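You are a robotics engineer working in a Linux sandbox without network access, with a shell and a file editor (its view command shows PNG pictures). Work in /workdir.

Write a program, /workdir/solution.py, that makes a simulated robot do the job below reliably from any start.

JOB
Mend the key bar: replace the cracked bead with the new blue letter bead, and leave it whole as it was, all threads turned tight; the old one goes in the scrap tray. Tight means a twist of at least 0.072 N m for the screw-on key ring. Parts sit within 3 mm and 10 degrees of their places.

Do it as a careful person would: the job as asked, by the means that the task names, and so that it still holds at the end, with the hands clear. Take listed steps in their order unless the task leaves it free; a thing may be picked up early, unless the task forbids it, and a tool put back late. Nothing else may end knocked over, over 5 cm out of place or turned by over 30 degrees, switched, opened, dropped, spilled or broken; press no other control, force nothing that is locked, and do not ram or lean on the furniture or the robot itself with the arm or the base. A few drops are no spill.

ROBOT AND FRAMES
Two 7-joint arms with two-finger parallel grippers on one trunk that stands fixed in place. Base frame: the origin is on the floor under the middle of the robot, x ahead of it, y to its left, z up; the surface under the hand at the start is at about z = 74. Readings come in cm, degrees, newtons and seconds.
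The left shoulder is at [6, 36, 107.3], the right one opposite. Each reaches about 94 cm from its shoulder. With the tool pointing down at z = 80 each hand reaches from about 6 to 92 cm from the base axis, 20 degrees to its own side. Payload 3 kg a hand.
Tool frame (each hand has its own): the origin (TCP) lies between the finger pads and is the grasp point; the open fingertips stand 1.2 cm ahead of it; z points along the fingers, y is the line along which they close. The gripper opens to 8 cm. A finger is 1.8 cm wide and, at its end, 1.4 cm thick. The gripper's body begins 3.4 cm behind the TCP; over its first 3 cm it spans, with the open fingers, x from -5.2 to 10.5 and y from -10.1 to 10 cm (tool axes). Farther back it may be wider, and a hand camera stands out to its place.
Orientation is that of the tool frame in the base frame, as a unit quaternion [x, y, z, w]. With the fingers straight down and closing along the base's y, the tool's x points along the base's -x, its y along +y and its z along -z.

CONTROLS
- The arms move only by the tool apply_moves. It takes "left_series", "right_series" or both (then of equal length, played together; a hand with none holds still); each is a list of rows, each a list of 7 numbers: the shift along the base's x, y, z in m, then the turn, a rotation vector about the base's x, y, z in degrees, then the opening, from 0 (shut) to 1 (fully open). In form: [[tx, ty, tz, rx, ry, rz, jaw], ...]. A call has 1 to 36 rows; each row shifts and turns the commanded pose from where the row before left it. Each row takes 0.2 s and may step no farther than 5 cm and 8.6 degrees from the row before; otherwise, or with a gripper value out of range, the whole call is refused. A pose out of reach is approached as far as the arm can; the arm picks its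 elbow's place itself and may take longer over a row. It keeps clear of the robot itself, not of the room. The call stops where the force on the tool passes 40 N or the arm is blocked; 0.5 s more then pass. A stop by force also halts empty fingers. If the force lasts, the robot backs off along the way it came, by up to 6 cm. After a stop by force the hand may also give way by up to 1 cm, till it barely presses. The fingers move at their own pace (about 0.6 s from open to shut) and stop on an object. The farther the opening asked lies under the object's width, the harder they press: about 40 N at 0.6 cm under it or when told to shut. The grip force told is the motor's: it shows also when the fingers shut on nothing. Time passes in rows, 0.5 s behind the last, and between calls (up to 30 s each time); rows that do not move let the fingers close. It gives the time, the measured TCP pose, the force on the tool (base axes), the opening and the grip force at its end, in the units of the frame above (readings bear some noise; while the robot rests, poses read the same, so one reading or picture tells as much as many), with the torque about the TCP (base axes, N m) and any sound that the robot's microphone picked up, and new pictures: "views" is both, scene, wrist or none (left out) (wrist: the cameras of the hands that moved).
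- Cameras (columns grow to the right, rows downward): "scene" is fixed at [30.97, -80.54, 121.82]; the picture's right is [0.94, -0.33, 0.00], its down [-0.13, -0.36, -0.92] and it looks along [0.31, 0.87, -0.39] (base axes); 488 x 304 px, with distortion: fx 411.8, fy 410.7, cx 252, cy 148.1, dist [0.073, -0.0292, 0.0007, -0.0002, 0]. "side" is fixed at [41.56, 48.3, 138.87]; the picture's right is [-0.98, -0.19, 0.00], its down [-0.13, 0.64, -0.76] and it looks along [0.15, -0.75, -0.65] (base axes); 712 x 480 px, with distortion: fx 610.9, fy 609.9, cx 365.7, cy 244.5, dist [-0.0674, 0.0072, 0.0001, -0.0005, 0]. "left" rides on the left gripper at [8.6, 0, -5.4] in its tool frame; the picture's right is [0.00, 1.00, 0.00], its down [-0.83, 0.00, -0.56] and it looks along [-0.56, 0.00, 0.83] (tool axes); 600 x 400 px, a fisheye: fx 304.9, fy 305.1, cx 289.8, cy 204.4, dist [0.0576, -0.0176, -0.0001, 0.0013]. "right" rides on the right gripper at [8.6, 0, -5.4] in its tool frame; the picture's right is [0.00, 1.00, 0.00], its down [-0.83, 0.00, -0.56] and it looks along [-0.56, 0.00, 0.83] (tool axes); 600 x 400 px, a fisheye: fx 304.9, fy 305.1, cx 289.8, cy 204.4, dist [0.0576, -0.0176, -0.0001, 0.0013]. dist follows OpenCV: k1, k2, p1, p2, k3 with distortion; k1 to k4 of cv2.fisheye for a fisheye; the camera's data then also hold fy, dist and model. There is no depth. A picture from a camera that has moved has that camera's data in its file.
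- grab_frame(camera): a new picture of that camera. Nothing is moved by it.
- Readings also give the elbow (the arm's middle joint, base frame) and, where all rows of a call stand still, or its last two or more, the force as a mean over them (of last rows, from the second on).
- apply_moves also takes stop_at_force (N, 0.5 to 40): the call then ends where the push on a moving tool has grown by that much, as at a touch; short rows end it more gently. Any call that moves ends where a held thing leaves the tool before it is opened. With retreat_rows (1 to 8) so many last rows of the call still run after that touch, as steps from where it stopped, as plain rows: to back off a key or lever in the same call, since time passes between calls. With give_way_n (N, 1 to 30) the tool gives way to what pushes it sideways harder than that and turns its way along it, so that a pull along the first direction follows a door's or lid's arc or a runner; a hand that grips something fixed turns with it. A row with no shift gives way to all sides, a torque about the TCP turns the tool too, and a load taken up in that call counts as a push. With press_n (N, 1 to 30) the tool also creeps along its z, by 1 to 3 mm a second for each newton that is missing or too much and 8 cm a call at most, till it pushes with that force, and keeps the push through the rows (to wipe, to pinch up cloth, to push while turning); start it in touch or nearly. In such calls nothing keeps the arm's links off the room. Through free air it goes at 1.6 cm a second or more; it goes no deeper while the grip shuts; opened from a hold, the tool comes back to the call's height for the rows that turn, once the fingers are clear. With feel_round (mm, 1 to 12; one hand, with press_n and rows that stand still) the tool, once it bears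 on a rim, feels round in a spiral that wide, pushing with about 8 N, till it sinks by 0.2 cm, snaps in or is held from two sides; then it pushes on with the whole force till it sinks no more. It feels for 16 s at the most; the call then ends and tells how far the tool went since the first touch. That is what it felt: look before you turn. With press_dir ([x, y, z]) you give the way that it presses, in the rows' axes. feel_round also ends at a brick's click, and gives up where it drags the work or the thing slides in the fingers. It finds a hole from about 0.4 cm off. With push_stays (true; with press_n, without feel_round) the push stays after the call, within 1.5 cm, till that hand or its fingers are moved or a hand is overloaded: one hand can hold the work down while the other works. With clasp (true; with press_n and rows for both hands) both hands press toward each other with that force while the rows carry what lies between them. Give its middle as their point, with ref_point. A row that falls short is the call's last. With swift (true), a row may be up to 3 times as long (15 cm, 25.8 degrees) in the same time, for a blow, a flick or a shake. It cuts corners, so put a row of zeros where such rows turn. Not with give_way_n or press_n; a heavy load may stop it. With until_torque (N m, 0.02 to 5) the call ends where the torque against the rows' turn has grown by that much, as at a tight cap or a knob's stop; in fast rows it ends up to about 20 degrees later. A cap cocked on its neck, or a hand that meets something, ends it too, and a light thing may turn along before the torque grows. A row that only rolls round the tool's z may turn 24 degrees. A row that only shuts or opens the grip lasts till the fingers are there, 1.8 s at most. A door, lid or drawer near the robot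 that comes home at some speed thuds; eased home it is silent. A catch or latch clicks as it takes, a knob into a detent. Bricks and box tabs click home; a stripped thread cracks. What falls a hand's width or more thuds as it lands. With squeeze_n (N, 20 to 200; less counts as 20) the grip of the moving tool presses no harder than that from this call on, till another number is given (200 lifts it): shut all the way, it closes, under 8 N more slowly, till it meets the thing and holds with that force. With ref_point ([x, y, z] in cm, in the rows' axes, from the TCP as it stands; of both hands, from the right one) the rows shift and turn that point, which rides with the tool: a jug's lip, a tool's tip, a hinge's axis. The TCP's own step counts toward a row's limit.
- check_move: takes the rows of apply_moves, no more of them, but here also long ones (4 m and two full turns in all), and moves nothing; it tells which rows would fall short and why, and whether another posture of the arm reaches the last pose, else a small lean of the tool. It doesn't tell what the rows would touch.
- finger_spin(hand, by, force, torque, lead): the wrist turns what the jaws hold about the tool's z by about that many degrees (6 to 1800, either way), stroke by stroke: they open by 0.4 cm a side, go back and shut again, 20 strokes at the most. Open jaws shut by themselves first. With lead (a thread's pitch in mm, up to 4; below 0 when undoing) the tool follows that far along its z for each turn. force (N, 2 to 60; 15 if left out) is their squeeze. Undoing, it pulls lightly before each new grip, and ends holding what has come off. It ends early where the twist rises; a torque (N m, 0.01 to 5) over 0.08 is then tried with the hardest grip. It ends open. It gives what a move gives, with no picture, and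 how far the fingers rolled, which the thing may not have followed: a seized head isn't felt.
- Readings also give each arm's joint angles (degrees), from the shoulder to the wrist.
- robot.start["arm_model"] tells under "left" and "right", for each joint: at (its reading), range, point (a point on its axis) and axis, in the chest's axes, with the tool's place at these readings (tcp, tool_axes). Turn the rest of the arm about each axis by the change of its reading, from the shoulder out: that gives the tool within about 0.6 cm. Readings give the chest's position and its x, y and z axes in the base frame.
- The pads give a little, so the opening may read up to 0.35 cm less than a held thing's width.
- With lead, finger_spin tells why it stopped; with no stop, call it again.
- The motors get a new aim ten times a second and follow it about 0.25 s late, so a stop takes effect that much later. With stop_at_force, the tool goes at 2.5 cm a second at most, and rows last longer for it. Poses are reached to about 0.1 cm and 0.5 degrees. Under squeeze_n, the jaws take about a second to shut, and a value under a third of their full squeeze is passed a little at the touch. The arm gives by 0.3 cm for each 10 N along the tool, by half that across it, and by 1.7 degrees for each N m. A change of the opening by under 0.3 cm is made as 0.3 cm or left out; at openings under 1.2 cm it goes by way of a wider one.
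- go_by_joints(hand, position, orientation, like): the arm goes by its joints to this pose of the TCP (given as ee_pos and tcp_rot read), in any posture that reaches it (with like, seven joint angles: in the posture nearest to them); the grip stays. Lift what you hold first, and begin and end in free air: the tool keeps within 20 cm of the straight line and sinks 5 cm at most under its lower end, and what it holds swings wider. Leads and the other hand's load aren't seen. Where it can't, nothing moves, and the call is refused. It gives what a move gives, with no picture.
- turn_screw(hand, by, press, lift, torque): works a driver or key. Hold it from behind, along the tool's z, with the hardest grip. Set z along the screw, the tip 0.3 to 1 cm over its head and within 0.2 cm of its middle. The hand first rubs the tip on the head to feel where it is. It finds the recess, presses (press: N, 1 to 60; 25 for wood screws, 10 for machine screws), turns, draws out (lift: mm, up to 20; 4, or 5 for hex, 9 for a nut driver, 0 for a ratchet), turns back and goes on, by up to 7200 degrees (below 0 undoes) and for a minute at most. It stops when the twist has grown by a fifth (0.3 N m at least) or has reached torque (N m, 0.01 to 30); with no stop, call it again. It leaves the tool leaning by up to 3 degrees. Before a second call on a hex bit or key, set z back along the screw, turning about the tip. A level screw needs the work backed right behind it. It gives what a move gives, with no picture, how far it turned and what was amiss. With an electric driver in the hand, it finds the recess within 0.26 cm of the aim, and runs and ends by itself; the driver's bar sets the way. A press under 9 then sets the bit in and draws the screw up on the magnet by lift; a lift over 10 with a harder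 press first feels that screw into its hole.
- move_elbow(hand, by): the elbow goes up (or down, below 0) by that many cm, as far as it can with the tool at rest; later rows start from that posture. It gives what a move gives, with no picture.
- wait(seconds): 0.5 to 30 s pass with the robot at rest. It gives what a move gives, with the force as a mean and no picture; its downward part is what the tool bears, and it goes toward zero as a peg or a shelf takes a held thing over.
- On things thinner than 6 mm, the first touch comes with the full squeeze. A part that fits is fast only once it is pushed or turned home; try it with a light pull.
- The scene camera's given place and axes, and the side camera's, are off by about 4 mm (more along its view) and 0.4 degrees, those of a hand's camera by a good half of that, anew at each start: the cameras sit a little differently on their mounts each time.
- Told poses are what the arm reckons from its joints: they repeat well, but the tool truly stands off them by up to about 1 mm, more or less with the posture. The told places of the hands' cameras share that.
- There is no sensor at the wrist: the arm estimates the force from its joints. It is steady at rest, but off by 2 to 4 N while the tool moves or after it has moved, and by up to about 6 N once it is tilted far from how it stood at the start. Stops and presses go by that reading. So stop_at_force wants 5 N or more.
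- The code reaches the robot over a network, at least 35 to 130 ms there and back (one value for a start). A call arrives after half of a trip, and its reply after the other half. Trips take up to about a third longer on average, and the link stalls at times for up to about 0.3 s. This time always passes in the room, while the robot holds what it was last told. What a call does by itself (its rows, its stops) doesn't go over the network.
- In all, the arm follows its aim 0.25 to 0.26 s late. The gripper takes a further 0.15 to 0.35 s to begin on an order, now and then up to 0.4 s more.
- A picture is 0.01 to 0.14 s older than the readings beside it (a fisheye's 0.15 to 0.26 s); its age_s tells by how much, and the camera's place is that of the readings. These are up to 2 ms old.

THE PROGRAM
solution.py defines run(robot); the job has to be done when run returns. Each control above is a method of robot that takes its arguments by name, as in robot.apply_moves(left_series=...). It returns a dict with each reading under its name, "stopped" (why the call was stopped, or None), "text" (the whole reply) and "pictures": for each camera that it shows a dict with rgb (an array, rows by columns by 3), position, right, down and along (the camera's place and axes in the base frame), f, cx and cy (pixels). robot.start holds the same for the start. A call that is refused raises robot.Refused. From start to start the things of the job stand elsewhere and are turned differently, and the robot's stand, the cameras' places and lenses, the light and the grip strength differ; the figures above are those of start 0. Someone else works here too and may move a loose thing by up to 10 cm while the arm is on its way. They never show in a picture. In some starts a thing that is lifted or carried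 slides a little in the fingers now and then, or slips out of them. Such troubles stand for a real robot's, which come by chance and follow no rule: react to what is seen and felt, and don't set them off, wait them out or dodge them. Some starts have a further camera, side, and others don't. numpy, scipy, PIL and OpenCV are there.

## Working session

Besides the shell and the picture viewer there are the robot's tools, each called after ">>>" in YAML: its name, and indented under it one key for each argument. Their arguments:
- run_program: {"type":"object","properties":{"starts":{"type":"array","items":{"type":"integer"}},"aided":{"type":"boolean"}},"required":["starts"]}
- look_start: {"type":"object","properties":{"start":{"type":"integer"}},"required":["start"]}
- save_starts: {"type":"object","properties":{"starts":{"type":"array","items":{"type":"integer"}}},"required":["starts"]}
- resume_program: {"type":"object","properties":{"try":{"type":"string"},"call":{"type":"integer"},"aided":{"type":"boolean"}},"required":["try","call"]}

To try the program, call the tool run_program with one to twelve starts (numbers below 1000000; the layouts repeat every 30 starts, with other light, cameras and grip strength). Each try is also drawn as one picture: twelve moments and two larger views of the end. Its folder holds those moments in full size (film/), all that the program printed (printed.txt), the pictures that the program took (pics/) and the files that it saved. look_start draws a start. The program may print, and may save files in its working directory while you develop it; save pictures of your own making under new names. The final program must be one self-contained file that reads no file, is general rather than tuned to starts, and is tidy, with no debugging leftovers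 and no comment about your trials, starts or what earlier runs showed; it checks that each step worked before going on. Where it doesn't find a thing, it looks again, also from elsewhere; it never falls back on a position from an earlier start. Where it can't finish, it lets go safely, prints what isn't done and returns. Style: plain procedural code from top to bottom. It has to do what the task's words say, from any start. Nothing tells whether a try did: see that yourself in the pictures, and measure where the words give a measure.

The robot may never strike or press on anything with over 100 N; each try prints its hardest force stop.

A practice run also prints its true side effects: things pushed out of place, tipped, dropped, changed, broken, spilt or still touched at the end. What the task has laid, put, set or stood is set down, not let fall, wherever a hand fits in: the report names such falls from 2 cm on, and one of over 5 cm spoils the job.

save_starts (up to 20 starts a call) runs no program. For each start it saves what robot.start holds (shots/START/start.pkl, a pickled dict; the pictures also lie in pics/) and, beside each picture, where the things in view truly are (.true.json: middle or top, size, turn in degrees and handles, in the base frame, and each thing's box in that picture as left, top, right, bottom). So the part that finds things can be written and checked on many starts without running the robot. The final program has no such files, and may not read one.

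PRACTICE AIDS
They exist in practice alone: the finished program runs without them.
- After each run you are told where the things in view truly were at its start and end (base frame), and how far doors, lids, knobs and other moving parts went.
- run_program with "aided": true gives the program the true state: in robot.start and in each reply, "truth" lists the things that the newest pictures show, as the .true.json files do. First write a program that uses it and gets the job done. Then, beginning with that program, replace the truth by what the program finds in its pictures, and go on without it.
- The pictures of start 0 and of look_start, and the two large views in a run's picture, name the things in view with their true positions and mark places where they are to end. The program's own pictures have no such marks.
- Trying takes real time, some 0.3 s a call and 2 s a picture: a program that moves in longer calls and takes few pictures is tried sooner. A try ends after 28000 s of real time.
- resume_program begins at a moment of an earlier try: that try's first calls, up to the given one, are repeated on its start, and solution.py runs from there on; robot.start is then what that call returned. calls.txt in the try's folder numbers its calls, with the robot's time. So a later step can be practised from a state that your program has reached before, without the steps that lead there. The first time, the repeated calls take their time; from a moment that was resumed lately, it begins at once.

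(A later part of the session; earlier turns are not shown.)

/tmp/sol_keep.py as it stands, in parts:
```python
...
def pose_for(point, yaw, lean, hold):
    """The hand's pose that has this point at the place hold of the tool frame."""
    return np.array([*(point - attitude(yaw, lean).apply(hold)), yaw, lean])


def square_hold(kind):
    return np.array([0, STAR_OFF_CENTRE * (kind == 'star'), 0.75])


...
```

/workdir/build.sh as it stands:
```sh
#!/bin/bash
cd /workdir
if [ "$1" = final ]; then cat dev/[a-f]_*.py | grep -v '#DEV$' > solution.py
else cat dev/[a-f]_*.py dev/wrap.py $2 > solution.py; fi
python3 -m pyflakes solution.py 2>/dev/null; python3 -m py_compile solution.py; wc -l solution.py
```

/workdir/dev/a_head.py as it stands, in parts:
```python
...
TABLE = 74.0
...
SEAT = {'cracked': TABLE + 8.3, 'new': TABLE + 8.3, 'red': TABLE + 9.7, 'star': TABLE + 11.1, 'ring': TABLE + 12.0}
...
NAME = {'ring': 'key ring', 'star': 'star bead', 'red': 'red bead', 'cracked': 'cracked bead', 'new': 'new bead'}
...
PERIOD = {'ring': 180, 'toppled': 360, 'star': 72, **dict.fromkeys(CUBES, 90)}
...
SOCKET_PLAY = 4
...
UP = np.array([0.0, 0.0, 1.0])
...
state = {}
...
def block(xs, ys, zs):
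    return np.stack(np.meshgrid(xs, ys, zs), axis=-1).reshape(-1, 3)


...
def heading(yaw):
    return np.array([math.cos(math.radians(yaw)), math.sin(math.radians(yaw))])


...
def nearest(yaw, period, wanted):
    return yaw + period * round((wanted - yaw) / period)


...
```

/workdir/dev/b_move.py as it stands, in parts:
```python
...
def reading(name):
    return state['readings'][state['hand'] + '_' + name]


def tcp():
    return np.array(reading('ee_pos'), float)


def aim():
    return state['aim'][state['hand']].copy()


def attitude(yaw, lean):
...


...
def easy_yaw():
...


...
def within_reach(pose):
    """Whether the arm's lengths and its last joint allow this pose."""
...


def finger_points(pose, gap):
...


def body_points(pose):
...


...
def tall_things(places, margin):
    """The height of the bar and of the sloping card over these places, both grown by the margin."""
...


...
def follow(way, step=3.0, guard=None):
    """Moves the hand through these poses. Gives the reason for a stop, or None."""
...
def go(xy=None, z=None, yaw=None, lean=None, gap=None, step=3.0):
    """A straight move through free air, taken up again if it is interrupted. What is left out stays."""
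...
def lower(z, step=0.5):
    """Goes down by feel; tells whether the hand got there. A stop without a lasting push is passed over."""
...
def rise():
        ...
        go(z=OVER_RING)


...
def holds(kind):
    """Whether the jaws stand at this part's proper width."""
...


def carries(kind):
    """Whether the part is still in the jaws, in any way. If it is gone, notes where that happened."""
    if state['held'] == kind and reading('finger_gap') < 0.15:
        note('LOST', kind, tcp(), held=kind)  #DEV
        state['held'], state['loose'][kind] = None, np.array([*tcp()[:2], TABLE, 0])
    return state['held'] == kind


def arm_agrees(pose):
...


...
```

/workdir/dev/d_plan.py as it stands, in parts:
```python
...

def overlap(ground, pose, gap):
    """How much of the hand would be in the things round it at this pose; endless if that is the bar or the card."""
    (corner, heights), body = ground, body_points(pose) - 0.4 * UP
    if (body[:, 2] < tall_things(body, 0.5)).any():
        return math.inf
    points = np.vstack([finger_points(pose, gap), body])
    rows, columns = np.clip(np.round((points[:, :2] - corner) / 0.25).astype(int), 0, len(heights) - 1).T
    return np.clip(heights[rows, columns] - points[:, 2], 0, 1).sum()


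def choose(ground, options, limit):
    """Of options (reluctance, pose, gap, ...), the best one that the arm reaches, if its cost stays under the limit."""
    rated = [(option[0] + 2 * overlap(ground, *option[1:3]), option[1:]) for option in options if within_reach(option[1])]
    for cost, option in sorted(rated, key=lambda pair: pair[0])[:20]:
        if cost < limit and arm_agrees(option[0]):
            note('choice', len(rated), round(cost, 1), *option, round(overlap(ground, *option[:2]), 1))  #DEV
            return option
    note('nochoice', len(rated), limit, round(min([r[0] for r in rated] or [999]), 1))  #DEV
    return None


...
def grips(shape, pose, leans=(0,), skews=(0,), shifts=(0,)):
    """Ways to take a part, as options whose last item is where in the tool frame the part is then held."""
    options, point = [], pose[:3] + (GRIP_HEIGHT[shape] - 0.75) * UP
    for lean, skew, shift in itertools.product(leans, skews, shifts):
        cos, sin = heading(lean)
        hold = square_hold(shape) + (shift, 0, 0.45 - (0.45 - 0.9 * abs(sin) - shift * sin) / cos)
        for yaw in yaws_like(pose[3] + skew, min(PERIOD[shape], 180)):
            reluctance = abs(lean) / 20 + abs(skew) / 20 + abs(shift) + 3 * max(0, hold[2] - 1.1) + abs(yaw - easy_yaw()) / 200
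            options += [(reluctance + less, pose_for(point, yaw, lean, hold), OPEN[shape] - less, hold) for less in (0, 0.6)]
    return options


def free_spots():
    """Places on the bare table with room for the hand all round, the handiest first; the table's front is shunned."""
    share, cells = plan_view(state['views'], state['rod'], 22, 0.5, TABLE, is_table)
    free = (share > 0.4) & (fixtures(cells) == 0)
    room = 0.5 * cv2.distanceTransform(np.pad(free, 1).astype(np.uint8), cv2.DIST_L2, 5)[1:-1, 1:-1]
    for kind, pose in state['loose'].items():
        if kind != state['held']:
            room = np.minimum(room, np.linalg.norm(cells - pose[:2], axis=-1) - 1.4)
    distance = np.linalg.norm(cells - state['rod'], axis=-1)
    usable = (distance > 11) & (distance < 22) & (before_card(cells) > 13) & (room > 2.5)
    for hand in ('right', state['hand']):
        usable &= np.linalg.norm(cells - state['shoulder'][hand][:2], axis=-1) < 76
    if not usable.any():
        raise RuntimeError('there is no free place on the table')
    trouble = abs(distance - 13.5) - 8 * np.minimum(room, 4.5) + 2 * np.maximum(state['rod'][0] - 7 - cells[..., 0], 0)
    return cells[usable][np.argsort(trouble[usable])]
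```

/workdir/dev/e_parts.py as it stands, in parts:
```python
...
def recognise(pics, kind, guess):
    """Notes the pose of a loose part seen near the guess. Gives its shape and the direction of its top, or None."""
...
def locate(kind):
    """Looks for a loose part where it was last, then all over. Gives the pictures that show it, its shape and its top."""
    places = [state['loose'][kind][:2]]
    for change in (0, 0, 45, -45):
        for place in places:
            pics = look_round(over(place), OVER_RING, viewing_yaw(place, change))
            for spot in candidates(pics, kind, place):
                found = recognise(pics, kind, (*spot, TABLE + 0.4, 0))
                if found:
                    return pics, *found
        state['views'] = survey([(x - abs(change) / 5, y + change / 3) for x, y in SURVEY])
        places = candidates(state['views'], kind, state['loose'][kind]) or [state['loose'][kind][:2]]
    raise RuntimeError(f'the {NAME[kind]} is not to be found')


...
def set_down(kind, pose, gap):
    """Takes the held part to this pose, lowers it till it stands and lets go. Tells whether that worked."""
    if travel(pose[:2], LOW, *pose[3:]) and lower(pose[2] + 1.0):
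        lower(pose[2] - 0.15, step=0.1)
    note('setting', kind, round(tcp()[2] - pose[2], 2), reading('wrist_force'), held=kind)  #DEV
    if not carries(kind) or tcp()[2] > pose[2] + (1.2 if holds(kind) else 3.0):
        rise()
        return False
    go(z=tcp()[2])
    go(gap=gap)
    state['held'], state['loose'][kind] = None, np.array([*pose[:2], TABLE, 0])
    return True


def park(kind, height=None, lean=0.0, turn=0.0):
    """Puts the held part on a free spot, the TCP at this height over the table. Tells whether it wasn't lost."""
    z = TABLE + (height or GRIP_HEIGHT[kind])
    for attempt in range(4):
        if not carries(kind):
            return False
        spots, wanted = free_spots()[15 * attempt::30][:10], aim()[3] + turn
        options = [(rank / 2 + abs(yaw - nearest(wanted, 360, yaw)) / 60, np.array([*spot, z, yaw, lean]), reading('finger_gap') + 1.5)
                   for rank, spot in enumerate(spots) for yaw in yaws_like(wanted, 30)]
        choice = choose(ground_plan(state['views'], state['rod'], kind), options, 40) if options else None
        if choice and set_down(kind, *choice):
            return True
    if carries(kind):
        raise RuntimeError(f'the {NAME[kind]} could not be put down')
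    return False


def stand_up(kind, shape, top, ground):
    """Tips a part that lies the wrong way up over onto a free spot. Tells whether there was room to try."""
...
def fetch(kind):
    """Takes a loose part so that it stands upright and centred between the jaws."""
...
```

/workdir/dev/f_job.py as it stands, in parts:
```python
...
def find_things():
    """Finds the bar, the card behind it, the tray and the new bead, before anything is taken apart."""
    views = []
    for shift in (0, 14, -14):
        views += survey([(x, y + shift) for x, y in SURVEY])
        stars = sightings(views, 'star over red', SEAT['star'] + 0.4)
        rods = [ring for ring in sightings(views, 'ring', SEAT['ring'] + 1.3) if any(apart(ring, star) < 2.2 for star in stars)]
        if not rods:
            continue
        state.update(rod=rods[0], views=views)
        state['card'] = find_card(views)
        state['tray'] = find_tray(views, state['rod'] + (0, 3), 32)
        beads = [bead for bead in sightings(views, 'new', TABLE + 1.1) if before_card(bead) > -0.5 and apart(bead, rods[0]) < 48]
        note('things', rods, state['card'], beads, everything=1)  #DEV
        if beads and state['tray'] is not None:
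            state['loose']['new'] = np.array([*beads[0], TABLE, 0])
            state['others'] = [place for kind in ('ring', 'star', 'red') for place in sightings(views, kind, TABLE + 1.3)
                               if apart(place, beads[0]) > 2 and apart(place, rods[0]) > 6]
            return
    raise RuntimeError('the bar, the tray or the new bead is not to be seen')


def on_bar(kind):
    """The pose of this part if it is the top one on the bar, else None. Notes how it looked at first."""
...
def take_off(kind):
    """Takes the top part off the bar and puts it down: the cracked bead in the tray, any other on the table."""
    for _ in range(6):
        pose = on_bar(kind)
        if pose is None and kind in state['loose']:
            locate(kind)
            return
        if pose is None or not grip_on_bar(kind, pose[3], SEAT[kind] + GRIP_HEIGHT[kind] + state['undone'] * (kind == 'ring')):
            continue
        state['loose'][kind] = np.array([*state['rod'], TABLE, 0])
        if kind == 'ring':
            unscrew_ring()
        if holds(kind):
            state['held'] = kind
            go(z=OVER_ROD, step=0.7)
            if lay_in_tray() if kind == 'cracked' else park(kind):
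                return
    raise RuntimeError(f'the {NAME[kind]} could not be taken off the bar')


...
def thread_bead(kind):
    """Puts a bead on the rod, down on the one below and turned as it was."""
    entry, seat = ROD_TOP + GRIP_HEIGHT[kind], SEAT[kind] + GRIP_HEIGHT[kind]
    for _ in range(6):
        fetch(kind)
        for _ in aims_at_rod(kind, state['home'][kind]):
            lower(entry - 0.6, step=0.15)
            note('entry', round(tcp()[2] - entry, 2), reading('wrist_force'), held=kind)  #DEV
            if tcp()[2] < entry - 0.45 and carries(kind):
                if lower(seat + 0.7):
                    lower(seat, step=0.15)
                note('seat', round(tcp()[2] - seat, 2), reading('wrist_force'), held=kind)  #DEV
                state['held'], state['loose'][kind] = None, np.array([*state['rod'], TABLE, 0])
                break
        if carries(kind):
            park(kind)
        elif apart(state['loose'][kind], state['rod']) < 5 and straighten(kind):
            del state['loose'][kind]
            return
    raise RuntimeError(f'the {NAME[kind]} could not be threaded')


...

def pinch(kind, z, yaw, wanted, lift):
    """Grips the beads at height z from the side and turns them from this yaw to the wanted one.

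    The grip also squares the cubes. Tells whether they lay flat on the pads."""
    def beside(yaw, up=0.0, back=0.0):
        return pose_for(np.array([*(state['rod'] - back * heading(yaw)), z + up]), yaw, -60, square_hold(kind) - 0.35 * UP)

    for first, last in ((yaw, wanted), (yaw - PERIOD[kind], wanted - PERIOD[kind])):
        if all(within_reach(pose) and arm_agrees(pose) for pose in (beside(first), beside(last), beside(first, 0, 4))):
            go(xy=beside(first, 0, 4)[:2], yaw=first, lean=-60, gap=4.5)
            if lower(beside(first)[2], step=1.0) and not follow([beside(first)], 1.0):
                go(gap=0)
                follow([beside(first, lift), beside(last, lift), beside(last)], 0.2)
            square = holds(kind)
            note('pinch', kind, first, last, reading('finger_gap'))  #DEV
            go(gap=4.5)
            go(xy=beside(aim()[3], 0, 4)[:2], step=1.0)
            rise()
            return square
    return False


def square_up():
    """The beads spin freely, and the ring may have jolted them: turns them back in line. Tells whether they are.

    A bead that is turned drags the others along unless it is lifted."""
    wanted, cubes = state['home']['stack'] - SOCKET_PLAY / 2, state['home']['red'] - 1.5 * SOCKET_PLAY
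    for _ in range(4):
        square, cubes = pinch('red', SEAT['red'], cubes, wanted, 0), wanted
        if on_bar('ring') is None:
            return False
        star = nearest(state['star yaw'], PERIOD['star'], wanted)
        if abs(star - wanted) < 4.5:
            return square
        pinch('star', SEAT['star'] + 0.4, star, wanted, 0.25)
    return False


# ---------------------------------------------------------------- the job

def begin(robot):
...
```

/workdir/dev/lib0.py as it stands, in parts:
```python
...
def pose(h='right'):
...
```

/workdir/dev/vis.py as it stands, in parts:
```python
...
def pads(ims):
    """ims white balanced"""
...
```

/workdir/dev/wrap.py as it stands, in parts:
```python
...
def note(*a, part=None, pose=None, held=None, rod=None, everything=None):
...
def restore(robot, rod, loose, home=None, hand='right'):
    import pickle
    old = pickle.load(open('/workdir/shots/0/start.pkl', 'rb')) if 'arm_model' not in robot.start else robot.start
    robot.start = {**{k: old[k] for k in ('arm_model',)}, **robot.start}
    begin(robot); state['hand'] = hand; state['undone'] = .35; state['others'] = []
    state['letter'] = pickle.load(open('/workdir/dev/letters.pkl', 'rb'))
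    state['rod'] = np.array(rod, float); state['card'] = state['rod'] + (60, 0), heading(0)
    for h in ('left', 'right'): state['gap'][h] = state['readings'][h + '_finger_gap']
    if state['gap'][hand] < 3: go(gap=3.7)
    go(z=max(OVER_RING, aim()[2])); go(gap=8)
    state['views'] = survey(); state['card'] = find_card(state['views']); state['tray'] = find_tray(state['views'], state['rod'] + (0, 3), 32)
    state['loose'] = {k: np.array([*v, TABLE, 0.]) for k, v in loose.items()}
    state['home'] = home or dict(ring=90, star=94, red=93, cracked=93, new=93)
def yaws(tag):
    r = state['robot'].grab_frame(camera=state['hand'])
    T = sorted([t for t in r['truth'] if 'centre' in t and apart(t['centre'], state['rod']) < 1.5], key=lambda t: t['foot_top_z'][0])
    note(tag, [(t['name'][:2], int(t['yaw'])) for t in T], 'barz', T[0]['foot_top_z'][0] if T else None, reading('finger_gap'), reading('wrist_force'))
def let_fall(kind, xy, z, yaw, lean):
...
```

```bash
cd /workdir && python3 - <<'EOF'
p='dev/f_job.py'; s=open(p).read()
s=s.replace('''                follow([beside(first, lift), beside(last, lift), beside(last)], 0.2)
''','''                for pose in (beside(first, lift), beside(last, lift), beside(last)):
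                    follow([pose], 0.2)
                    yaws('step')  #DEV
''')
s=s.replace("pinch('star', SEAT['star'] + 0.4, star, wanted, 0.25)","pinch('star', SEAT['star'] + 0.4, star, wanted, 0.3)")
s=s.replace("state['loose']['new'] = np.array([*beads[0], TABLE, 0])","state['loose']['new'] = np.array([*beads[0], TABLE, 90])")
s=s.replace("state['loose'][kind] = np.array([*state['rod'], TABLE, 0])\n        if kind == 'ring'","state['loose'][kind] = np.array([*state['rod'], TABLE, 90])\n        if kind == 'ring'")
s=s.replace("state['held'], state['loose'][kind] = None, np.array([*state['rod'], TABLE, 0])","let_lie(kind)")
open(p,'w').write(s)
p='dev/b_move.py'; s=open(p).read()
s=s.replace('''def carries(kind):''','''def let_lie(kind):
    """Notes that the part has left the hand here."""
    state['held'], state['loose'][kind] = None, np.array([*tcp()[:2], TABLE, aim()[3]])


def carries(kind):''')
s=s.replace("        state['held'], state['loose'][kind] = None, np.array([*tcp()[:2], TABLE, 0])\n","        let_lie(kind)\n")
s=s.replace('''"""Whether the part is still in the jaws, in any way. If it is gone, notes where that happened."""''','''"""Whether the part is still in the jaws, in any way."""''')
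open(p,'w').write(s)
p='dev/e_parts.py'; s=open(p).read()
s=s.replace("    state['held'], state['loose'][kind] = None, np.array([*pose[:2], TABLE, 0])\n","    let_lie(kind)\n")
s=s.replace("recognise(pics, kind, (*spot, TABLE + 0.4, 0))","recognise(pics, kind, (*spot, TABLE + 0.4, state['loose'][kind][3]))")
open(p,'w').write(s)
p='dev/d_plan.py'; s=open(p).read()
s=s.replace("abs(yaw - easy_yaw()) / 200","abs(yaw - pose[3]) / 200")
s=s.replace("trouble = abs(distance - 13.5) - 8 * np.minimum(room, 4.5) + 2 * np.maximum(state['rod'][0] - 7 - cells[..., 0], 0)",
"""trouble = (np.maximum(distance - 13.2, 5 * (13.2 - distance)) - 8 * np.minimum(room, 4.5)
               + 2 * np.maximum(state['rod'][0] - 7 - cells[..., 0], 0))""")
open(p,'w').write(s)
p='dev/wrap.py'; s=open(p).read()
s=s.replace('''def yaws(tag):
''','''def yaws(tag):
    if not DEV['aided']: return
''')
s=s.replace("np.array([*v, TABLE, 0.])","np.array([*v, TABLE, 90.])")
open(p,'w').write(s)
EOF
grep -n "TABLE, 0\]" dev/[a-f]_*.py; cat > dev/x_sq.py <<'EOF'
def DEVRUN(robot):
    restore(robot, (68.5,-6.5), {})
    state['home'].update(stack=89, red=92.6)
    on_bar('ring'); yaws('before')
    note('=== square', square_up()); yaws('after')
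EOF
./build.sh dev dev/x_sq.py; sed -n '478,492p' runs/023_start2/calls.txt
```

```text
1361 solution.py
478 681.1 s apply_moves
479 681.9 s apply_moves
480 682.8 s apply_moves
481 683.2 s grab_frame
482 684.6 s apply_moves
483 685.1 s grab_frame
484 685.3 s check_move
485 685.5 s check_move
486 685.6 s check_move
487 688.6 s apply_moves
488 693.5 s apply_moves
489 694.9 s apply_moves
490 696.6 s apply_moves
491 697.9 s apply_moves
492 699.1 s apply_moves
```

>>> resume_program:
  try: "023_start2"
  call: 483
  aided: true

```text
start 2: the program ran to its end; ended at 877 s after 177 calls; force stops 0; side effects: none; picture: runs/024_start2/film.png
truly, at the start (base frame, cm): bead bar middle [68.5, -6.5, 81.0], turned -90.0 degrees; flower bead middle [68.5, -6.5, 77.6], turned -90.0 degrees; letter bead middle [68.5, -6.5, 78.8], turned -90.0 degrees; letter bead middle [68.5, -6.5, 80.2], turned -90.0 degrees; letter bead middle [68.5, -6.5, 81.6], turned -90.0 degrees; letter bead middle [54.2, -11.4, 74.7], turned -141.0 degrees; letter bead middle [68.5, -6.5, 84.4], turned -90.0 degrees; star bead middle [68.6, -6.5, 85.5], turned -90.0 degrees; screw-on key ring middle [68.5, -6.6, 88.0], turned -90.0 degrees; cracked bead middle [68.5, -6.5, 83.0], turned -90.0 degrees; scrap tray top [66.5, 13.5, 74.4], turned -90.0 degrees; scrap tray middle [66.5, 13.5, 75.1], turned -90.0 degrees; spare bead middle [65.5, -19.6, 75.6], turned -89.0 degrees; spare bead middle [65.5, -28.8, 75.6], turned -86.0 degrees; felt bead board middle [65.5, -26.5, 74.5], turned -90.0 degrees; capsule cup middle [55.5, -44.0, 75.3], turned -90.0 degrees
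truly, at the end (base frame, cm): bead bar middle [68.5, -6.5, 81.0], turned -94.0 degrees; flower bead middle [68.5, -6.5, 77.6], turned -97.0 degrees; letter bead middle [68.5, -6.5, 78.8], turned -97.0 degrees; letter bead middle [68.5, -6.6, 80.2], turned -99.0 degrees; letter bead middle [68.4, -6.6, 81.6], turned -100.0 degrees; letter bead middle [68.4, -6.6, 83.0], turned 171.0 degrees; letter bead middle [68.4, -6.6, 84.4], turned 171.0 degrees; star bead middle [68.6, -6.4, 85.5], turned -21.0 degrees; screw-on key ring middle [68.5, -6.6, 88.0], turned -92.0 degrees; cracked bead middle [66.4, 13.6, 75.1], turned 179.0 degrees; scrap tray top [66.5, 13.5, 74.4], turned -90.0 degrees; spare bead middle [65.5, -19.6, 75.6], turned -89.0 degrees; felt bead board middle [65.5, -26.5, 74.5], turned -90.0 degrees; spare bead middle [65.5, -28.8, 75.6], turned -86.0 degrees; leaflet middle [94.1, 1.7, 87.3], turned -93.0 degrees; scrap tray middle [66.5, 13.5, 75.1], turned -90.0 degrees
```

```bash
cd /workdir && grep -E "step|before|after|pinch|star yaw|===" runs/024_start2/log.txt | sed "s/[(')]//g" | cut -c1-170 | head -30
```

```text
708 #17 star yaw 100
708 #18 before [be, -91, fl, -92, le, -92, le, -93, le, -94, le, 177, le, 177, st, -8, sc, -89] barz 75.2 3.71 [-2.0, 1.9, 1.1]
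720 #27 step [be, -91, fl, -93, le, -93, le, -93, le, -94, le, 177, le, 177, st, -8, sc, -89] barz 75.2 1.36 [-3.8, -2.4, 2.0]
721 #29 step [be, -91, fl, -92, le, -92, le, -92, le, -93, le, 178, le, 177, st, -8, sc, -89] barz 75.2 1.36 [-3.4, -1.8, 2.3]
722 #31 step [be, -91, fl, -92, le, -92, le, -92, le, -93, le, 178, le, 177, st, -8, sc, -89] barz 75.2 1.36 [-3.4, -1.8, 2.3]
722 #31 pinch red 86.6 87.0 1.36
734 #41 star yaw 100
746 #50 step [be, -91, fl, -92, le, -92, le, -92, le, -93, le, 177, le, 177, st, -8, sc, -89] barz 75.5 2.22 [-1.6, -2.2, 2.4]
747 #52 step [be, -94, fl, -97, le, -97, le, -100, le, -101, le, 170, le, 170, st, -21, sc, -91] barz 75.5 2.22 [-3.2, 1.2, 0.9]
748 #54 step [be, -93, fl, -97, le, -97, le, -100, le, -101, le, 170, le, 170, st, -21, sc, -91] barz 75.2 2.22 [-4.6, 0.0, 1.2]
748 #54 pinch star 100 87.0 2.22
762 #66 step [be, -87, fl, -90, le, -90, le, -92, le, -93, le, 178, le, 178, st, -12, sc, -85] barz 75.2 1.36 [-3.9, -1.1, 1.9]
763 #68 step [be, -87, fl, -90, le, -90, le, -92, le, -93, le, 178, le, 178, st, -12, sc, -85] barz 75.2 1.36 [-3.9, -1.1, 1.8]
764 #70 step [be, -87, fl, -90, le, -90, le, -92, le, -93, le, 178, le, 178, st, -12, sc, -85] barz 75.2 1.36 [-3.9, -1.1, 1.8]
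764 #70 pinch red 87.0 87.0 1.36
776 #80 star yaw 96
786 #89 step [be, -87, fl, -90, le, -90, le, -92, le, -93, le, 178, le, 178, st, -13, sc, -85] barz 75.5 2.22 [-2.6, 0.6, 0.0]
788 #91 step [be, -94, fl, -97, le, -98, le, -100, le, -101, le, 170, le, 170, st, -21, sc, -92] barz 75.5 2.22 [-2.2, 0.1, 0.3]
789 #93 step [be, -94, fl, -97, le, -97, le, -100, le, -101, le, 170, le, 170, st, -21, sc, -92] barz 75.2 2.22 [-2.1, -0.1, 2.0]
789 #93 pinch star 96 87.0 2.22
802 #105 step [be, -87, fl, -90, le, -90, le, -92, le, -93, le, 178, le, 178, st, -13, sc, -85] barz 75.2 1.36 [-4.3, -0.5, 1.1]
804 #107 step [be, -87, fl, -90, le, -90, le, -92, le, -93, le, 178, le, 178, st, -13, sc, -85] barz 75.2 1.36 [-4.3, -0.5, 1.1]
804 #109 step [be, -87, fl, -90, le, -90, le, -92, le, -93, le, 178, le, 178, st, -13, sc, -85] barz 75.2 1.36 [-4.3, -0.6, 1.2]
804 #109 pinch red 87.0 87.0 1.36
817 #119 star yaw 95
830 #128 step [be, -87, fl, -90, le, -90, le, -92, le, -93, le, 178, le, 178, st, -13, sc, -85] barz 75.5 2.22 [-3.5, 0.9, 2.2]
831 #130 step [be, -94, fl, -97, le, -97, le, -99, le, -100, le, 171, le, 170, st, -21, sc, -92] barz 75.5 2.22 [-3.5, 1.0, 2.0]
832 #132 step [be, -94, fl, -97, le, -97, le, -99, le, -100, le, 171, le, 171, st, -21, sc, -92] barz 75.2 2.22 [-2.9, 1.9, 2.5]
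832 #132 pinch star 95 87.0 2.22
845 #144 step [be, -87, fl, -90, le, -90, le, -92, le, -93, le, 178, le, 178, st, -13, sc, -86] barz 75.2 1.36 [-2.6, -0.4, 0.3]
```

```bash
cd /workdir && python3 - <<'EOF'
p='dev/f_job.py'; s=open(p).read()
a=s.index('def square_up'); b=s.index('# ---------------------------------------------------------------- the job')
s=s[:a]+'''def square_up():
    """The beads spin freely, and the ring may have jolted them: turns them back in line. Tells whether they are.

    The star drags the other beads and the bar part of the way along, so it is turned too far and all are turned back."""
    wanted, cubes = state['home']['stack'] - SOCKET_PLAY / 2, state['home']['red'] - 1.5 * SOCKET_PLAY
    for tries_left in (3, 2, 1, 0):
        square = pinch('red', SEAT['red'], cubes, wanted, 0)
        if on_bar('ring') is None:
            return False
        twist = nearest(state['star yaw'] - wanted, PERIOD['star'], 0)
        if abs(twist) < 6 or not tries_left:
            return square and abs(twist) < 9
        too_far = math.copysign(1.5 * SOCKET_PLAY, twist)
        pinch('star', SEAT['star'] + 0.4, wanted + twist, wanted - too_far, 0.3)
        cubes = wanted - 1.5 * too_far


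'''+s[b:]
s=s.replace('''                for pose in (beside(first, lift), beside(last, lift), beside(last)):
                    follow([pose], 0.2)
                    yaws('step')  #DEV
''','''                follow([beside(first, lift), beside(last, lift), beside(last)], 0.2)
                yaws('step')  #DEV
''')
open(p,'w').write(s)
EOF
./build.sh dev dev/x_sq.py
```

```text
1361 solution.py
```

>>> resume_program:
  try: "023_start2"
  call: 483
  aided: true

```text
start 2: the program ran to its end; ended at 810 s after 102 calls; force stops 0; side effects: none; picture: runs/025_start2/film.png
truly, at the start (base frame, cm): bead bar middle [68.5, -6.5, 81.0], turned -90.0 degrees; flower bead middle [68.5, -6.5, 77.6], turned -90.0 degrees; letter bead middle [68.5, -6.5, 78.8], turned -90.0 degrees; letter bead middle [68.5, -6.5, 80.2], turned -90.0 degrees; letter bead middle [68.5, -6.5, 81.6], turned -90.0 degrees; letter bead middle [54.2, -11.4, 74.7], turned -141.0 degrees; letter bead middle [68.5, -6.5, 84.4], turned -90.0 degrees; star bead middle [68.6, -6.5, 85.5], turned -90.0 degrees; screw-on key ring middle [68.5, -6.6, 88.0], turned -90.0 degrees; cracked bead middle [68.5, -6.5, 83.0], turned -90.0 degrees; scrap tray top [66.5, 13.5, 74.4], turned -90.0 degrees; scrap tray middle [66.5, 13.5, 75.1], turned -90.0 degrees; spare bead middle [65.5, -19.6, 75.6], turned -89.0 degrees; spare bead middle [65.5, -28.8, 75.6], turned -86.0 degrees; felt bead board middle [65.5, -26.5, 74.5], turned -90.0 degrees; capsule cup middle [55.5, -44.0, 75.3], turned -90.0 degrees
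truly, at the end (base frame, cm): bead bar middle [68.5, -6.5, 81.0], turned -86.0 degrees; flower bead middle [68.5, -6.5, 77.6], turned -92.0 degrees; letter bead middle [68.5, -6.5, 78.8], turned -92.0 degrees; letter bead middle [68.5, -6.6, 80.2], turned -94.0 degrees; letter bead middle [68.4, -6.6, 81.6], turned -95.0 degrees; letter bead middle [68.4, -6.6, 83.0], turned 176.0 degrees; letter bead middle [68.4, -6.6, 84.4], turned 176.0 degrees; star bead middle [68.5, -6.4, 85.5], turned -17.0 degrees; screw-on key ring middle [68.5, -6.6, 88.0], turned -84.0 degrees; cracked bead middle [66.4, 13.6, 75.1], turned 179.0 degrees; scrap tray top [66.5, 13.5, 74.4], turned -90.0 degrees; spare bead middle [65.5, -19.6, 75.6], turned -89.0 degrees; scrap tray middle [66.5, 13.5, 75.1], turned -90.0 degrees; felt bead board middle [65.5, -26.5, 74.5], turned -90.0 degrees; leaflet middle [94.1, 1.7, 87.3], turned -93.0 degrees; spare bead middle [65.5, -28.8, 75.6], turned -86.0 degrees
```

```bash
cd /workdir && grep -E "step|before|after|pinch|star yaw|===" runs/025_start2/log.txt | sed "s/[(')]//g; s/barz.*//; s/[a-z][a-z], //g" | cut -c1-170 | head -30
```

```text
707 #17 star yaw 100
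707 #18 before [-91, -92, -92, -93, -94, 177, 177, -8, -89] 
719 #27 step [-91, -92, -92, -92, -93, 178, 178, -7, -88] 
719 #27 pinch red 86.6 87.0 1.36
732 #37 star yaw 101
744 #46 step [-94, -103, -103, -106, -107, 164, 164, -26, -92] 
744 #46 pinch star 101.0 81.0 2.3
758 #58 step [-86, -91, -90, -93, -94, 178, 178, -12, -84] 
758 #58 pinch red 78.0 87.0 1.36
771 #68 star yaw 95
782 #77 step [-94, -101, -101, -103, -104, 167, 166, -27, -92] 
782 #77 pinch star 95.0 81.0 2.22
796 #89 step [-86, -92, -92, -94, -95, 176, 176, -17, -84] 
796 #89 pinch red 78.0 87.0 1.36
809 #99 star yaw 91
809 #99 === square True
809 #100 after [-86, -92, -92, -94, -95, 176, 176, -17, -84] 
```

```bash
cd /workdir && python3 - <<'EOF'
p='dev/f_job.py'; s=open(p).read()
a=s.index('def pinch'); b=s.index('# ---------------------------------------------------------------- the job')
s=s[:a]+'''def pinch(kind, z, yaws, lift):
    """Grips the beads at height z from the side, at the first of these yaws, and turns them to each of the others.

    The grip also squares the cubes. Tells whether they lay flat on the pads."""
    def beside(yaw, up=0.0, back=0.0):
        return pose_for(np.array([*(state['rod'] - back * heading(yaw)), z + up]), yaw, -60, square_hold(kind) - 0.35 * UP)

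    for turns in (np.array(yaws), np.array(yaws) - PERIOD[kind]):
        outside = beside(turns[0], 0, 4)
        if all(within_reach(pose) and arm_agrees(pose) for pose in (beside(min(turns)), beside(max(turns)), outside)):
            go(xy=outside[:2], yaw=outside[3], lean=outside[4], gap=4.5)
            if lower(outside[2], step=1.0) and not follow([beside(turns[0])], 1.0):
                go(gap=0)
                for yaw in turns:
                    follow([beside(yaw, lift)], 0.2)
                go(z=outside[2], step=0.2)
                yaws_now('step')  #DEV
            square = holds(kind)
            note('pinch', kind, *turns[[0, -1]], reading('finger_gap'))  #DEV
            go(gap=4.5)
            go(xy=beside(aim()[3], 0, 4)[:2], step=1.0)
            rise()
            return square
    return False


def square_up():
    """The beads spin freely, and the ring may have jolted them: turns them back in line. Tells whether they are.

    The cubes take the bar along within its play, so they are turned to both its ends and then to the middle.
    The star takes all the others part of the way along, so it is turned too far."""
    middle, start = state['home']['stack'], -SOCKET_PLAY
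    for tries_left in (3, 2, 1, 0):
        square = pinch('red', SEAT['red'], middle + np.array([start, -SOCKET_PLAY, SOCKET_PLAY, 0]), 0)
        if on_bar('ring') is None:
            return False
        twist = nearest(state['star yaw'] - middle, PERIOD['star'], 0)
        if abs(twist) < 6 or not tries_left:
            return square and abs(twist) < 9
        start = -math.copysign(2.5 * SOCKET_PLAY, twist)
        pinch('star', SEAT['star'] + 0.4, middle + np.array([twist, 0.8 * start]), 0.3)


'''+s[b:]
open(p,'w').write(s)
EOF
sed -i 's/def yaws(tag)/def yaws_now(tag)/' dev/wrap.py; sed -i "s/yaws('/yaws_now('/g" dev/x_sq.py; ./build.sh dev dev/x_sq.py
```

```text
1364 solution.py
```

>>> resume_program:
  try: "023_start2"
  call: 483
  aided: true

```text
start 2: the program ran to its end; ended at 819 s after 118 calls; force stops 0; side effects: none; picture: runs/026_start2/film.png
truly, at the start (base frame, cm): bead bar middle [68.5, -6.5, 81.0], turned -90.0 degrees; flower bead middle [68.5, -6.5, 77.6], turned -90.0 degrees; letter bead middle [68.5, -6.5, 78.8], turned -90.0 degrees; letter bead middle [68.5, -6.5, 80.2], turned -90.0 degrees; letter bead middle [68.5, -6.5, 81.6], turned -90.0 degrees; letter bead middle [54.2, -11.4, 74.7], turned -141.0 degrees; letter bead middle [68.5, -6.5, 84.4], turned -90.0 degrees; star bead middle [68.6, -6.5, 85.5], turned -90.0 degrees; screw-on key ring middle [68.5, -6.6, 88.0], turned -90.0 degrees; cracked bead middle [68.5, -6.5, 83.0], turned -90.0 degrees; scrap tray top [66.5, 13.5, 74.4], turned -90.0 degrees; scrap tray middle [66.5, 13.5, 75.1], turned -90.0 degrees; spare bead middle [65.5, -19.6, 75.6], turned -89.0 degrees; spare bead middle [65.5, -28.8, 75.6], turned -86.0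 degrees; felt bead board middle [65.5, -26.5, 74.5], turned -90.0 degrees; capsule cup middle [55.5, -44.0, 75.3], turned -90.0 degrees
truly, at the end (base frame, cm): bead bar middle [68.5, -6.5, 81.0], turned -90.0 degrees; flower bead middle [68.5, -6.5, 77.6], turned -88.0 degrees; letter bead middle [68.5, -6.5, 78.8], turned -88.0 degrees; letter bead middle [68.5, -6.6, 80.2], turned -90.0 degrees; letter bead middle [68.5, -6.6, 81.6], turned -91.0 degrees; letter bead middle [68.5, -6.6, 83.0], turned 179.0 degrees; letter bead middle [68.5, -6.6, 84.4], turned 179.0 degrees; star bead middle [68.6, -6.4, 85.5], turned -18.0 degrees; screw-on key ring middle [68.5, -6.6, 88.0], turned -88.0 degrees; cracked bead middle [66.4, 13.6, 75.1], turned 179.0 degrees; scrap tray top [66.5, 13.5, 74.4], turned -90.0 degrees; spare bead middle [65.5, -19.6, 75.6], turned -89.0 degrees; scrap tray middle [66.5, 13.5, 75.1], turned -90.0 degrees; felt bead board middle [65.5, -26.5, 74.5], turned -90.0 degrees; leaflet middle [94.1, 1.7, 87.3], turned -93.0 degrees; spare bead middle [65.5, -28.8, 75.6], turned -86.0 degrees
```

```bash
cd /workdir && grep -E "step|before|after|pinch|star yaw|===|Trace" runs/026_start2/log.txt | sed "s/[(')]//g; s/barz.*//; s/[a-z][a-z], //g" | cut -c1-170 | head -30
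```

```text
707 #17 star yaw 100
707 #18 before [-91, -92, -92, -93, -94, 177, 177, -8, -89] 
721 #31 step [-90, -90, -90, -90, -91, 180, 180, -5, -88] 
721 #31 pinch red 85 89 1.36
734 #41 star yaw 103
747 #52 step [-93, -101, -101, -104, -105, 165, 165, -27, -91] 
747 #52 pinch star 103.0 81.0 2.22
763 #68 step [-90, -89, -89, -91, -92, 180, 180, -13, -88] 
763 #68 pinch red 79.0 89.0 1.36
775 #78 star yaw 96
788 #89 step [-94, -97, -97, -99, -101, 169, 169, -28, -92] 
788 #89 pinch star 96.0 81.0 2.26
805 #105 step [-90, -88, -88, -90, -91, 179, 179, -18, -88] 
805 #105 pinch red 79.0 89.0 1.36
818 #115 star yaw 90
818 #115 === square True
818 #116 after [-90, -88, -88, -90, -91, 179, 179, -18, -88] 
```

```bash
cd /workdir
cat > dev/x_top.py <<'EOF'
def DEVRUN(robot):
    restore(robot, (68.5,-6.5), dict(ring=(66.6,2.2)))
    for xy, yaw in (((60,5),0), ((60,5),90), ((62,4),170), ((58,-12),-20), ((60,3),120), (None,0)):
        fetch('ring'); note('=== HAVE', held='ring')
        if xy: let_fall('ring', xy, 79, yaw, 50)
    park('ring')
EOF
./build.sh dev dev/x_top.py
```

```text
1365 solution.py
```

>>> resume_program:
  try: "015_start16"
  call: 117
  aided: true

```text
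start 16: the program ran to its end; ended at 537 s after 302 calls; force stops 0; side effects: kb scrap tipped; kb scrap was pushed out of place; kb scrap is still touched; kb ring is still touched; picture: runs/027_start16/film.png
truly, at the start (base frame, cm): bead bar middle [68.5, -6.5, 81.0], turned -90.0 degrees; flower bead middle [68.5, -6.5, 77.6], turned -90.0 degrees; letter bead middle [68.5, -6.5, 78.8], turned -90.0 degrees; letter bead middle [68.5, -6.5, 80.2], turned -90.0 degrees; letter bead middle [68.5, -6.5, 81.6], turned -90.0 degrees; letter bead middle [73.7, -4.0, 74.7], turned 67.0 degrees; letter bead middle [68.5, -6.5, 84.4], turned -90.0 degrees; star bead middle [68.6, -6.5, 85.5], turned -90.0 degrees; screw-on key ring middle [68.5, -6.6, 88.0], turned -90.0 degrees; cracked bead middle [68.5, -6.5, 83.0], turned -90.0 degrees; scrap tray top [66.5, 13.5, 74.4], turned -90.0 degrees; spare bead middle [65.5, -28.8, 75.6], turned -86.0 degrees; scrap tray middle [66.5, 13.5, 75.1], turned -90.0 degrees; spare bead middle [65.5, -19.6, 75.6], turned -89.0 degrees; felt bead board middle [65.5, -26.5, 74.5], turned -90.0 degrees; capsule cup middle [55.5, -44.0, 75.3], turned -90.0 degrees
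truly, at the end (base frame, cm): bead bar middle [68.5, -6.5, 81.0], turned -86.0 degrees; flower bead middle [68.5, -6.5, 77.6], turned -87.0 degrees; letter bead middle [68.5, -6.5, 78.8], turned -87.0 degrees; letter bead middle [68.5, -6.5, 80.2], turned -87.0 degrees; letter bead middle [68.5, -6.5, 81.6], turned -87.0 degrees; letter bead middle [73.7, -4.0, 74.7], turned 67.0 degrees; letter bead middle [68.5, -6.5, 84.4], turned -87.0 degrees; star bead middle [68.6, -6.5, 85.5], turned -86.0 degrees; screw-on key ring middle [59.4, -0.3, 91.6], turned -81.0 degrees; cracked bead middle [68.5, -6.5, 83.0], turned -87.0 degrees; scrap tray top [61.1, 4.5, 90.6], turned -37.0 degrees; scrap tray middle [60.6, 4.9, 90.9], turned -37.0 degrees; spare bead middle [65.5, -19.6, 75.6], turned -89.0 degrees; felt bead board middle [65.5, -26.5, 74.5], turned -90.0 degrees; spare bead middle [65.5, -28.8, 75.6], turned -86.0 degrees; leaflet middle [96.6, -3.4, 87.3], turned -75.0 degrees
== HAVE', held='ring')
    ~~~~~^^^^^^^^
  File "solution.py", line 903, in fetch
    if top[2] < 1 and stand_up(kind, shape, top, ground):
                      ~~~~~~~~^^^^^^^^^^^^^^^^^^^^^^^^^^
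  File "solution.py", line 868, in stand_up
    park(kind, pose_for(UP * (HOOP_MIDDLE + 0.1 if kind == 'ring' else 0.9), 0, last, hold)[2], last)
    ~~~~^^^^^^^^^^^^^^^^^^^^^^^^^^^^^^^^^^^^^^^^^^^^^^^^^^^^^^^^^^^^^^^^^^^^^^^^^^^^^^^^^^^^^^^^^^^^^
  File "solution.py", line 854, in park
    raise RuntimeError(f'the {NAME[kind]} could not be put down')
RuntimeError: the key ring could not be put down
```

```bash
cd /workdir && grep -vE " fit |STOP.*changed by|lens|tray|side" runs/027_start16/log.txt | sed -E 's/ +/ /g; s/\[-?[0-9.]+, .*\] HELD/HELD/; s/(choice [0-9]+ [0-9.]+ \[[^]]*\]).*/\1/' | cut -c1-120 | head -90
```

```text
171 #23 nochoice 4 6 inf
171 #24 choice 466 3.7 [66.9 2.04 75.6 81.9 29. ]
186 #36 gripped ring 1.38 25.8 0.1 HELD [-0.21 -0.29 -2.6 ] yaw-179.0 tilt80
186 #37 choice 100 0.5 [ 60.5 4. 75.6 -25. 29. ]
198 #41 setting ring 0.09 HELD [-0.4 0.29 -2.59] yaw75.0 tilt80
212 #56 choice 4 2.8 [ 59.18 4.16 75.59 -29.01 -28. ]
222 #61 STOP stopped in row 1 (right hand): the held thing left the tool; the comma [59.18, 4.1, 75.6] [-3.2, 2.4, -1.0]
222 #63 gripped ring 0.32 26.1 0.01 HELD [ 0.71 -0.33 -2.2 ] yaw152.0 tilt77
222 #64 choice 77 2.0 [ 60.5 4. 76.67 210.99 58. ]
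238 #69 setting ring 0.39 HELD [ 0.18 0.22 -3.16] yaw31.0 tilt9
248 #78 choice 4 0.0 [ 60.83 4.45 75.62 210.03 0. ]
264 #92 gripped ring 1.43 25.7 0.06 HELD [-0.01 0.15 -1.68] yaw31.0 tilt0
264 #93 === HAVE HELD [-0.01 0.15 -1.68] yaw31.0 tilt0
274 #95 SHORT arm can: row 3 (row 3: the arm is stretched; short by 0.1 cm and 7.0 degrees) [59.75, 4.89, 86.93] [ 60.94
278 #96 SHORT arm can: row 17 (row 17: the arm is stretched; short by 0.1 cm and 7.0 degrees) [59.78, 4.87, 87.02] [59.7
282 #97 SHORT arm can: row 17 (row 17: the arm is stretched; short by 0.1 cm and 7.0 degrees) [59.79, 4.86, 86.97] [59.7
286 #98 SHORT arm can: row 14 (row 14: the arm is stretched; short by 0.5 cm and 0.0 degrees) [59.62, 4.75, 80.48] [59.7
294 #104 === FELL ring HELD [ 0.52 -3.64 -19.47] yaw-138.0 tilt98
305 #116 nochoice 4 6 inf
305 #117 choice 524 0.0 [ 60.53 0.67 75.31 -49.02 0. ]
319 #129 gripped ring 0.37 26.1 0.03 HELD [-0.79 0.84 -1.94] yaw134.0 tilt71
319 #130 choice 100 0.0 [ 60.5 4. 75.31 180. 0. ]
332 #134 setting ring 0.03 HELD [ 1.03 0.15 -1.94] yaw1.0 tilt72
349 #149 nochoice 4 6 13.5
349 #150 choice 604 0.5 [ 59.96 5.69 75.31 171.46 0. ]
361 #158 gripped ring 2.45 25.9 0.02 HELD [ 1.1 -0.06 -2.03] yaw83.0 tilt98
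361 #159 choice 100 0.0 [ 60.5 4. 75.31 180. 0. ]
368 #163 setting ring 0.05 HELD [ 1.12 0.04 -2.06] yaw91.0 tilt98
383 #178 choice 4 2.8 [ 61.01 3.94 75.59 -1.88 -28. ]
399 #189 STOP stopped in row 1 (right hand): the held thing left the tool; the comma [61.0, 3.93, 75.61] [-1.9, 1.5, -1.
400 #191 gripped ring 0.37 26.3 0.01 HELD [ 1.1 0.06 -2.1 ] yaw-1.0 tilt63
400 #192 choice 77 2.3 [ 60.5 4. 76.67 118.12 58. ]
411 #197 setting ring 0.71 HELD [-0.11 0.16 -3.68] yaw119.0 tilt23
420 #206 choice 4 0.9 [ 60.93 3.4 75.62 -60.19 0. ]
437 #222 gripped ring 1.43 25.8 0.0 HELD [ 0. 0.08 -1.62] yaw119.0 tilt0
437 #223 === HAVE HELD [ 0. 0.08 -1.62] yaw119.0 tilt0
450 #229 === FELL ring HELD [ 1.05 7.3 -19.43] yaw163.0 tilt98
462 #241 nochoice 2 6 18.7
462 #242 choice 396 9.4 [ 59.43 11.06 75.61 201.6 41. ]
478 #254 gripped ring 0.0 19.4 0.0 HELD [ 1.63 1.23 -2.41] yaw169.0 tilt99
478 #255 LOST ring [59.47 11.07 75.61] HELD [ 1.63 1.23 -2.41] yaw169.0 tilt99
494 #269 choice 2 5.8 [ 61.04 11.65 75.59 81.66 -28. ]
508 #276 gripped ring 0.82 26.1 0.37 HELD [-0.95 1.04 -2.76] yaw157.0 tilt98
508 #277 choice 78 0.7 [ 60.5 4. 76.67 111.66 58. ]
515 #281 setting ring 4.4 HELD [-0.33 -1.93 -3.37] yaw-120.0 tilt18
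516 #283 choice 77 0.5 [ 60. 3. 76.67 111.66 58. ]
521 #287 setting ring 4.33 HELD [-0.23 -1.93 -3.4 ] yaw-117.0 tilt19
523 #289 choice 80 0.2 [ 60.5 5. 76.67 111.66 58. ]
528 #293 setting ring 4.25 HELD [-0.2 -1.98 -3.52] yaw-113.0 tilt20
529 #295 choice 80 0.5 [ 58.5 1.5 76.67 141.66 58. ]
535 #299 setting ring 4.14 HELD [ 0.87 -1.76 -3.51] yaw-80.0 tilt22
536 #300 Traceback (most recent call last):
 File "solution.py", line 1352, in run
 try: (DEVRUN if 'DEVRUN' in globals() else _run)(Wrap(robot))
 ~~~~~~~~~~~~~~~~~~~~~~~~~~~~~~~~~~~~~~~~~~~^^^^^^^^^^^^^
 File "solution.py", line 1363, in DEVRUN
 fetch('ring'); note('=== HAVE', held='ring')
 ~~~~~^^^^^^^^
 File "solution.py", line 903, in fetch
 if top[2] < 1 and stand_up(kind, shape, top, ground):
 ~~~~~~~~^^^^^^^^^^^^^^^^^^^^^^^^^^
 File "solution.py", line 868, in stand_up
 park(kind, pose_for(UP * (HOOP_MIDDLE + 0.1 if kind == 'ring' else 0.9), 0, last, hold)[2], last)
 ~~~~^^^^^^^^^^^^^^^^^^^^^^^^^^^^^^^^^^^^^^^^^^^^^^^^^^^^^^^^^^^^^^^^^^^^^^^^^^^^^^^^^^^^^^^^^^^^^
 File "solution.py", line 854, in park
 raise RuntimeError(f'the {NAME[kind]} could not be put down')
RuntimeError: the key ring could not be put down

536 #300 right [('bead b', -86.0, 0, 75.2), ('flower', -87.0, 0, 77.2), ('letter', -87.0, 0, 78.1), ('letter', -87.0, 0,
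536 #300 scene [('bead b', -86.0, 0, 75.2), ('flower', -87.0, 0, 77.2), ('letter', -87.0, 0, 78.1), ('letter', -87.0, 0,
536 #300 END
```

```bash
cd /workdir && python3 - <<'EOF'
p='dev/d_plan.py'; s=open(p).read()
a=s.index('def overlap'); b=s.index('def choose')
s=s[:a]+'''def overlap(ground, pose, gap):
    """How much of the hand would be in the things round it at this pose; endless if that is the bar or the card.

    Whatever the shutting jaws would catch along with the part counts far more."""
    def buried(points):
        rows, columns = np.clip(np.round((points[:, :2] - corner) / 0.25).astype(int), 0, len(heights) - 1).T
        return np.clip(heights[rows, columns] - points[:, 2], 0, 1).sum()

    (corner, heights), body = ground, body_points(pose) - 0.4 * UP
    if (body[:, 2] < tall_things(body, 0.5)).any():
        return math.inf
    between = pose[:3] + attitude(*pose[3:]).apply(block([0], np.linspace(-gap, gap, 14) / 2, [1.0]))
    return buried(np.vstack([finger_points(pose, gap), body])) + 20 * buried(between)


'''+s[b:]
open(p,'w').write(s)
p='dev/e_parts.py'; s=open(p).read()
s=s.replace('''    if carries(kind):
        raise RuntimeError(f'the {NAME[kind]} could not be put down')
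    return False
''','''    if carries(kind):
        lower(z, step=0.3)
        go(gap=reading('finger_gap') + 1.5)
        let_lie(kind)
    return False
''')
s=s.replace('''"""Puts the held part on a free spot, the TCP at this height over the table. Tells whether it wasn't lost."""''','''"""Puts the held part on a free spot, the TCP at this height over the table. Tells whether it got there.

    Failing that, the part is left on whatever lies under the hand."""''')
open(p,'w').write(s)
EOF
cat > dev/x_top.py <<'EOF'
def DEVRUN(robot):
    restore(robot, (68.5,-6.5), dict(ring=(66.6,2.2)))
    for xy, yaw in (((60,5),90), ((61,8),170), ((58,-12),20), ((60,9),120), ((63,-11),120), (None,0)):
        fetch('ring'); note('=== HAVE', held='ring')
        if xy: let_fall('ring', xy, 79, yaw, 50)
    park('ring')
EOF
./build.sh dev dev/x_top.py; cat > xd.sh <<'EOF'
#!/bin/bash
# experiment digest
grep -vE " fit |STOP.*changed by|STOP.*row 1 .*left the|lens|tray| side |letters|jaw|#[0-9]+ (right|scene) " runs/$1/log.txt | sed -E 's/ +/ /g; s/\[-?[0-9.]+, .*\] HELD/HELD/; s/(choice [0-9]+ [0-9.]+ \[[^]]*\]).* ([0-9.]+)$/\1 \2/; s/HELD \[[^]]*\]//; s/(gripped \w+ [0-9.]+) [0-9.]+/\1/; s/^[0-9]+ //' | cut -c1-${W:-100} | head -${N:-90} | paste -sd'|' | sed 's/|#[0-9]* ===/\n===/g'
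EOF
chmod +x xd.sh
```

```text
1374 solution.py
```

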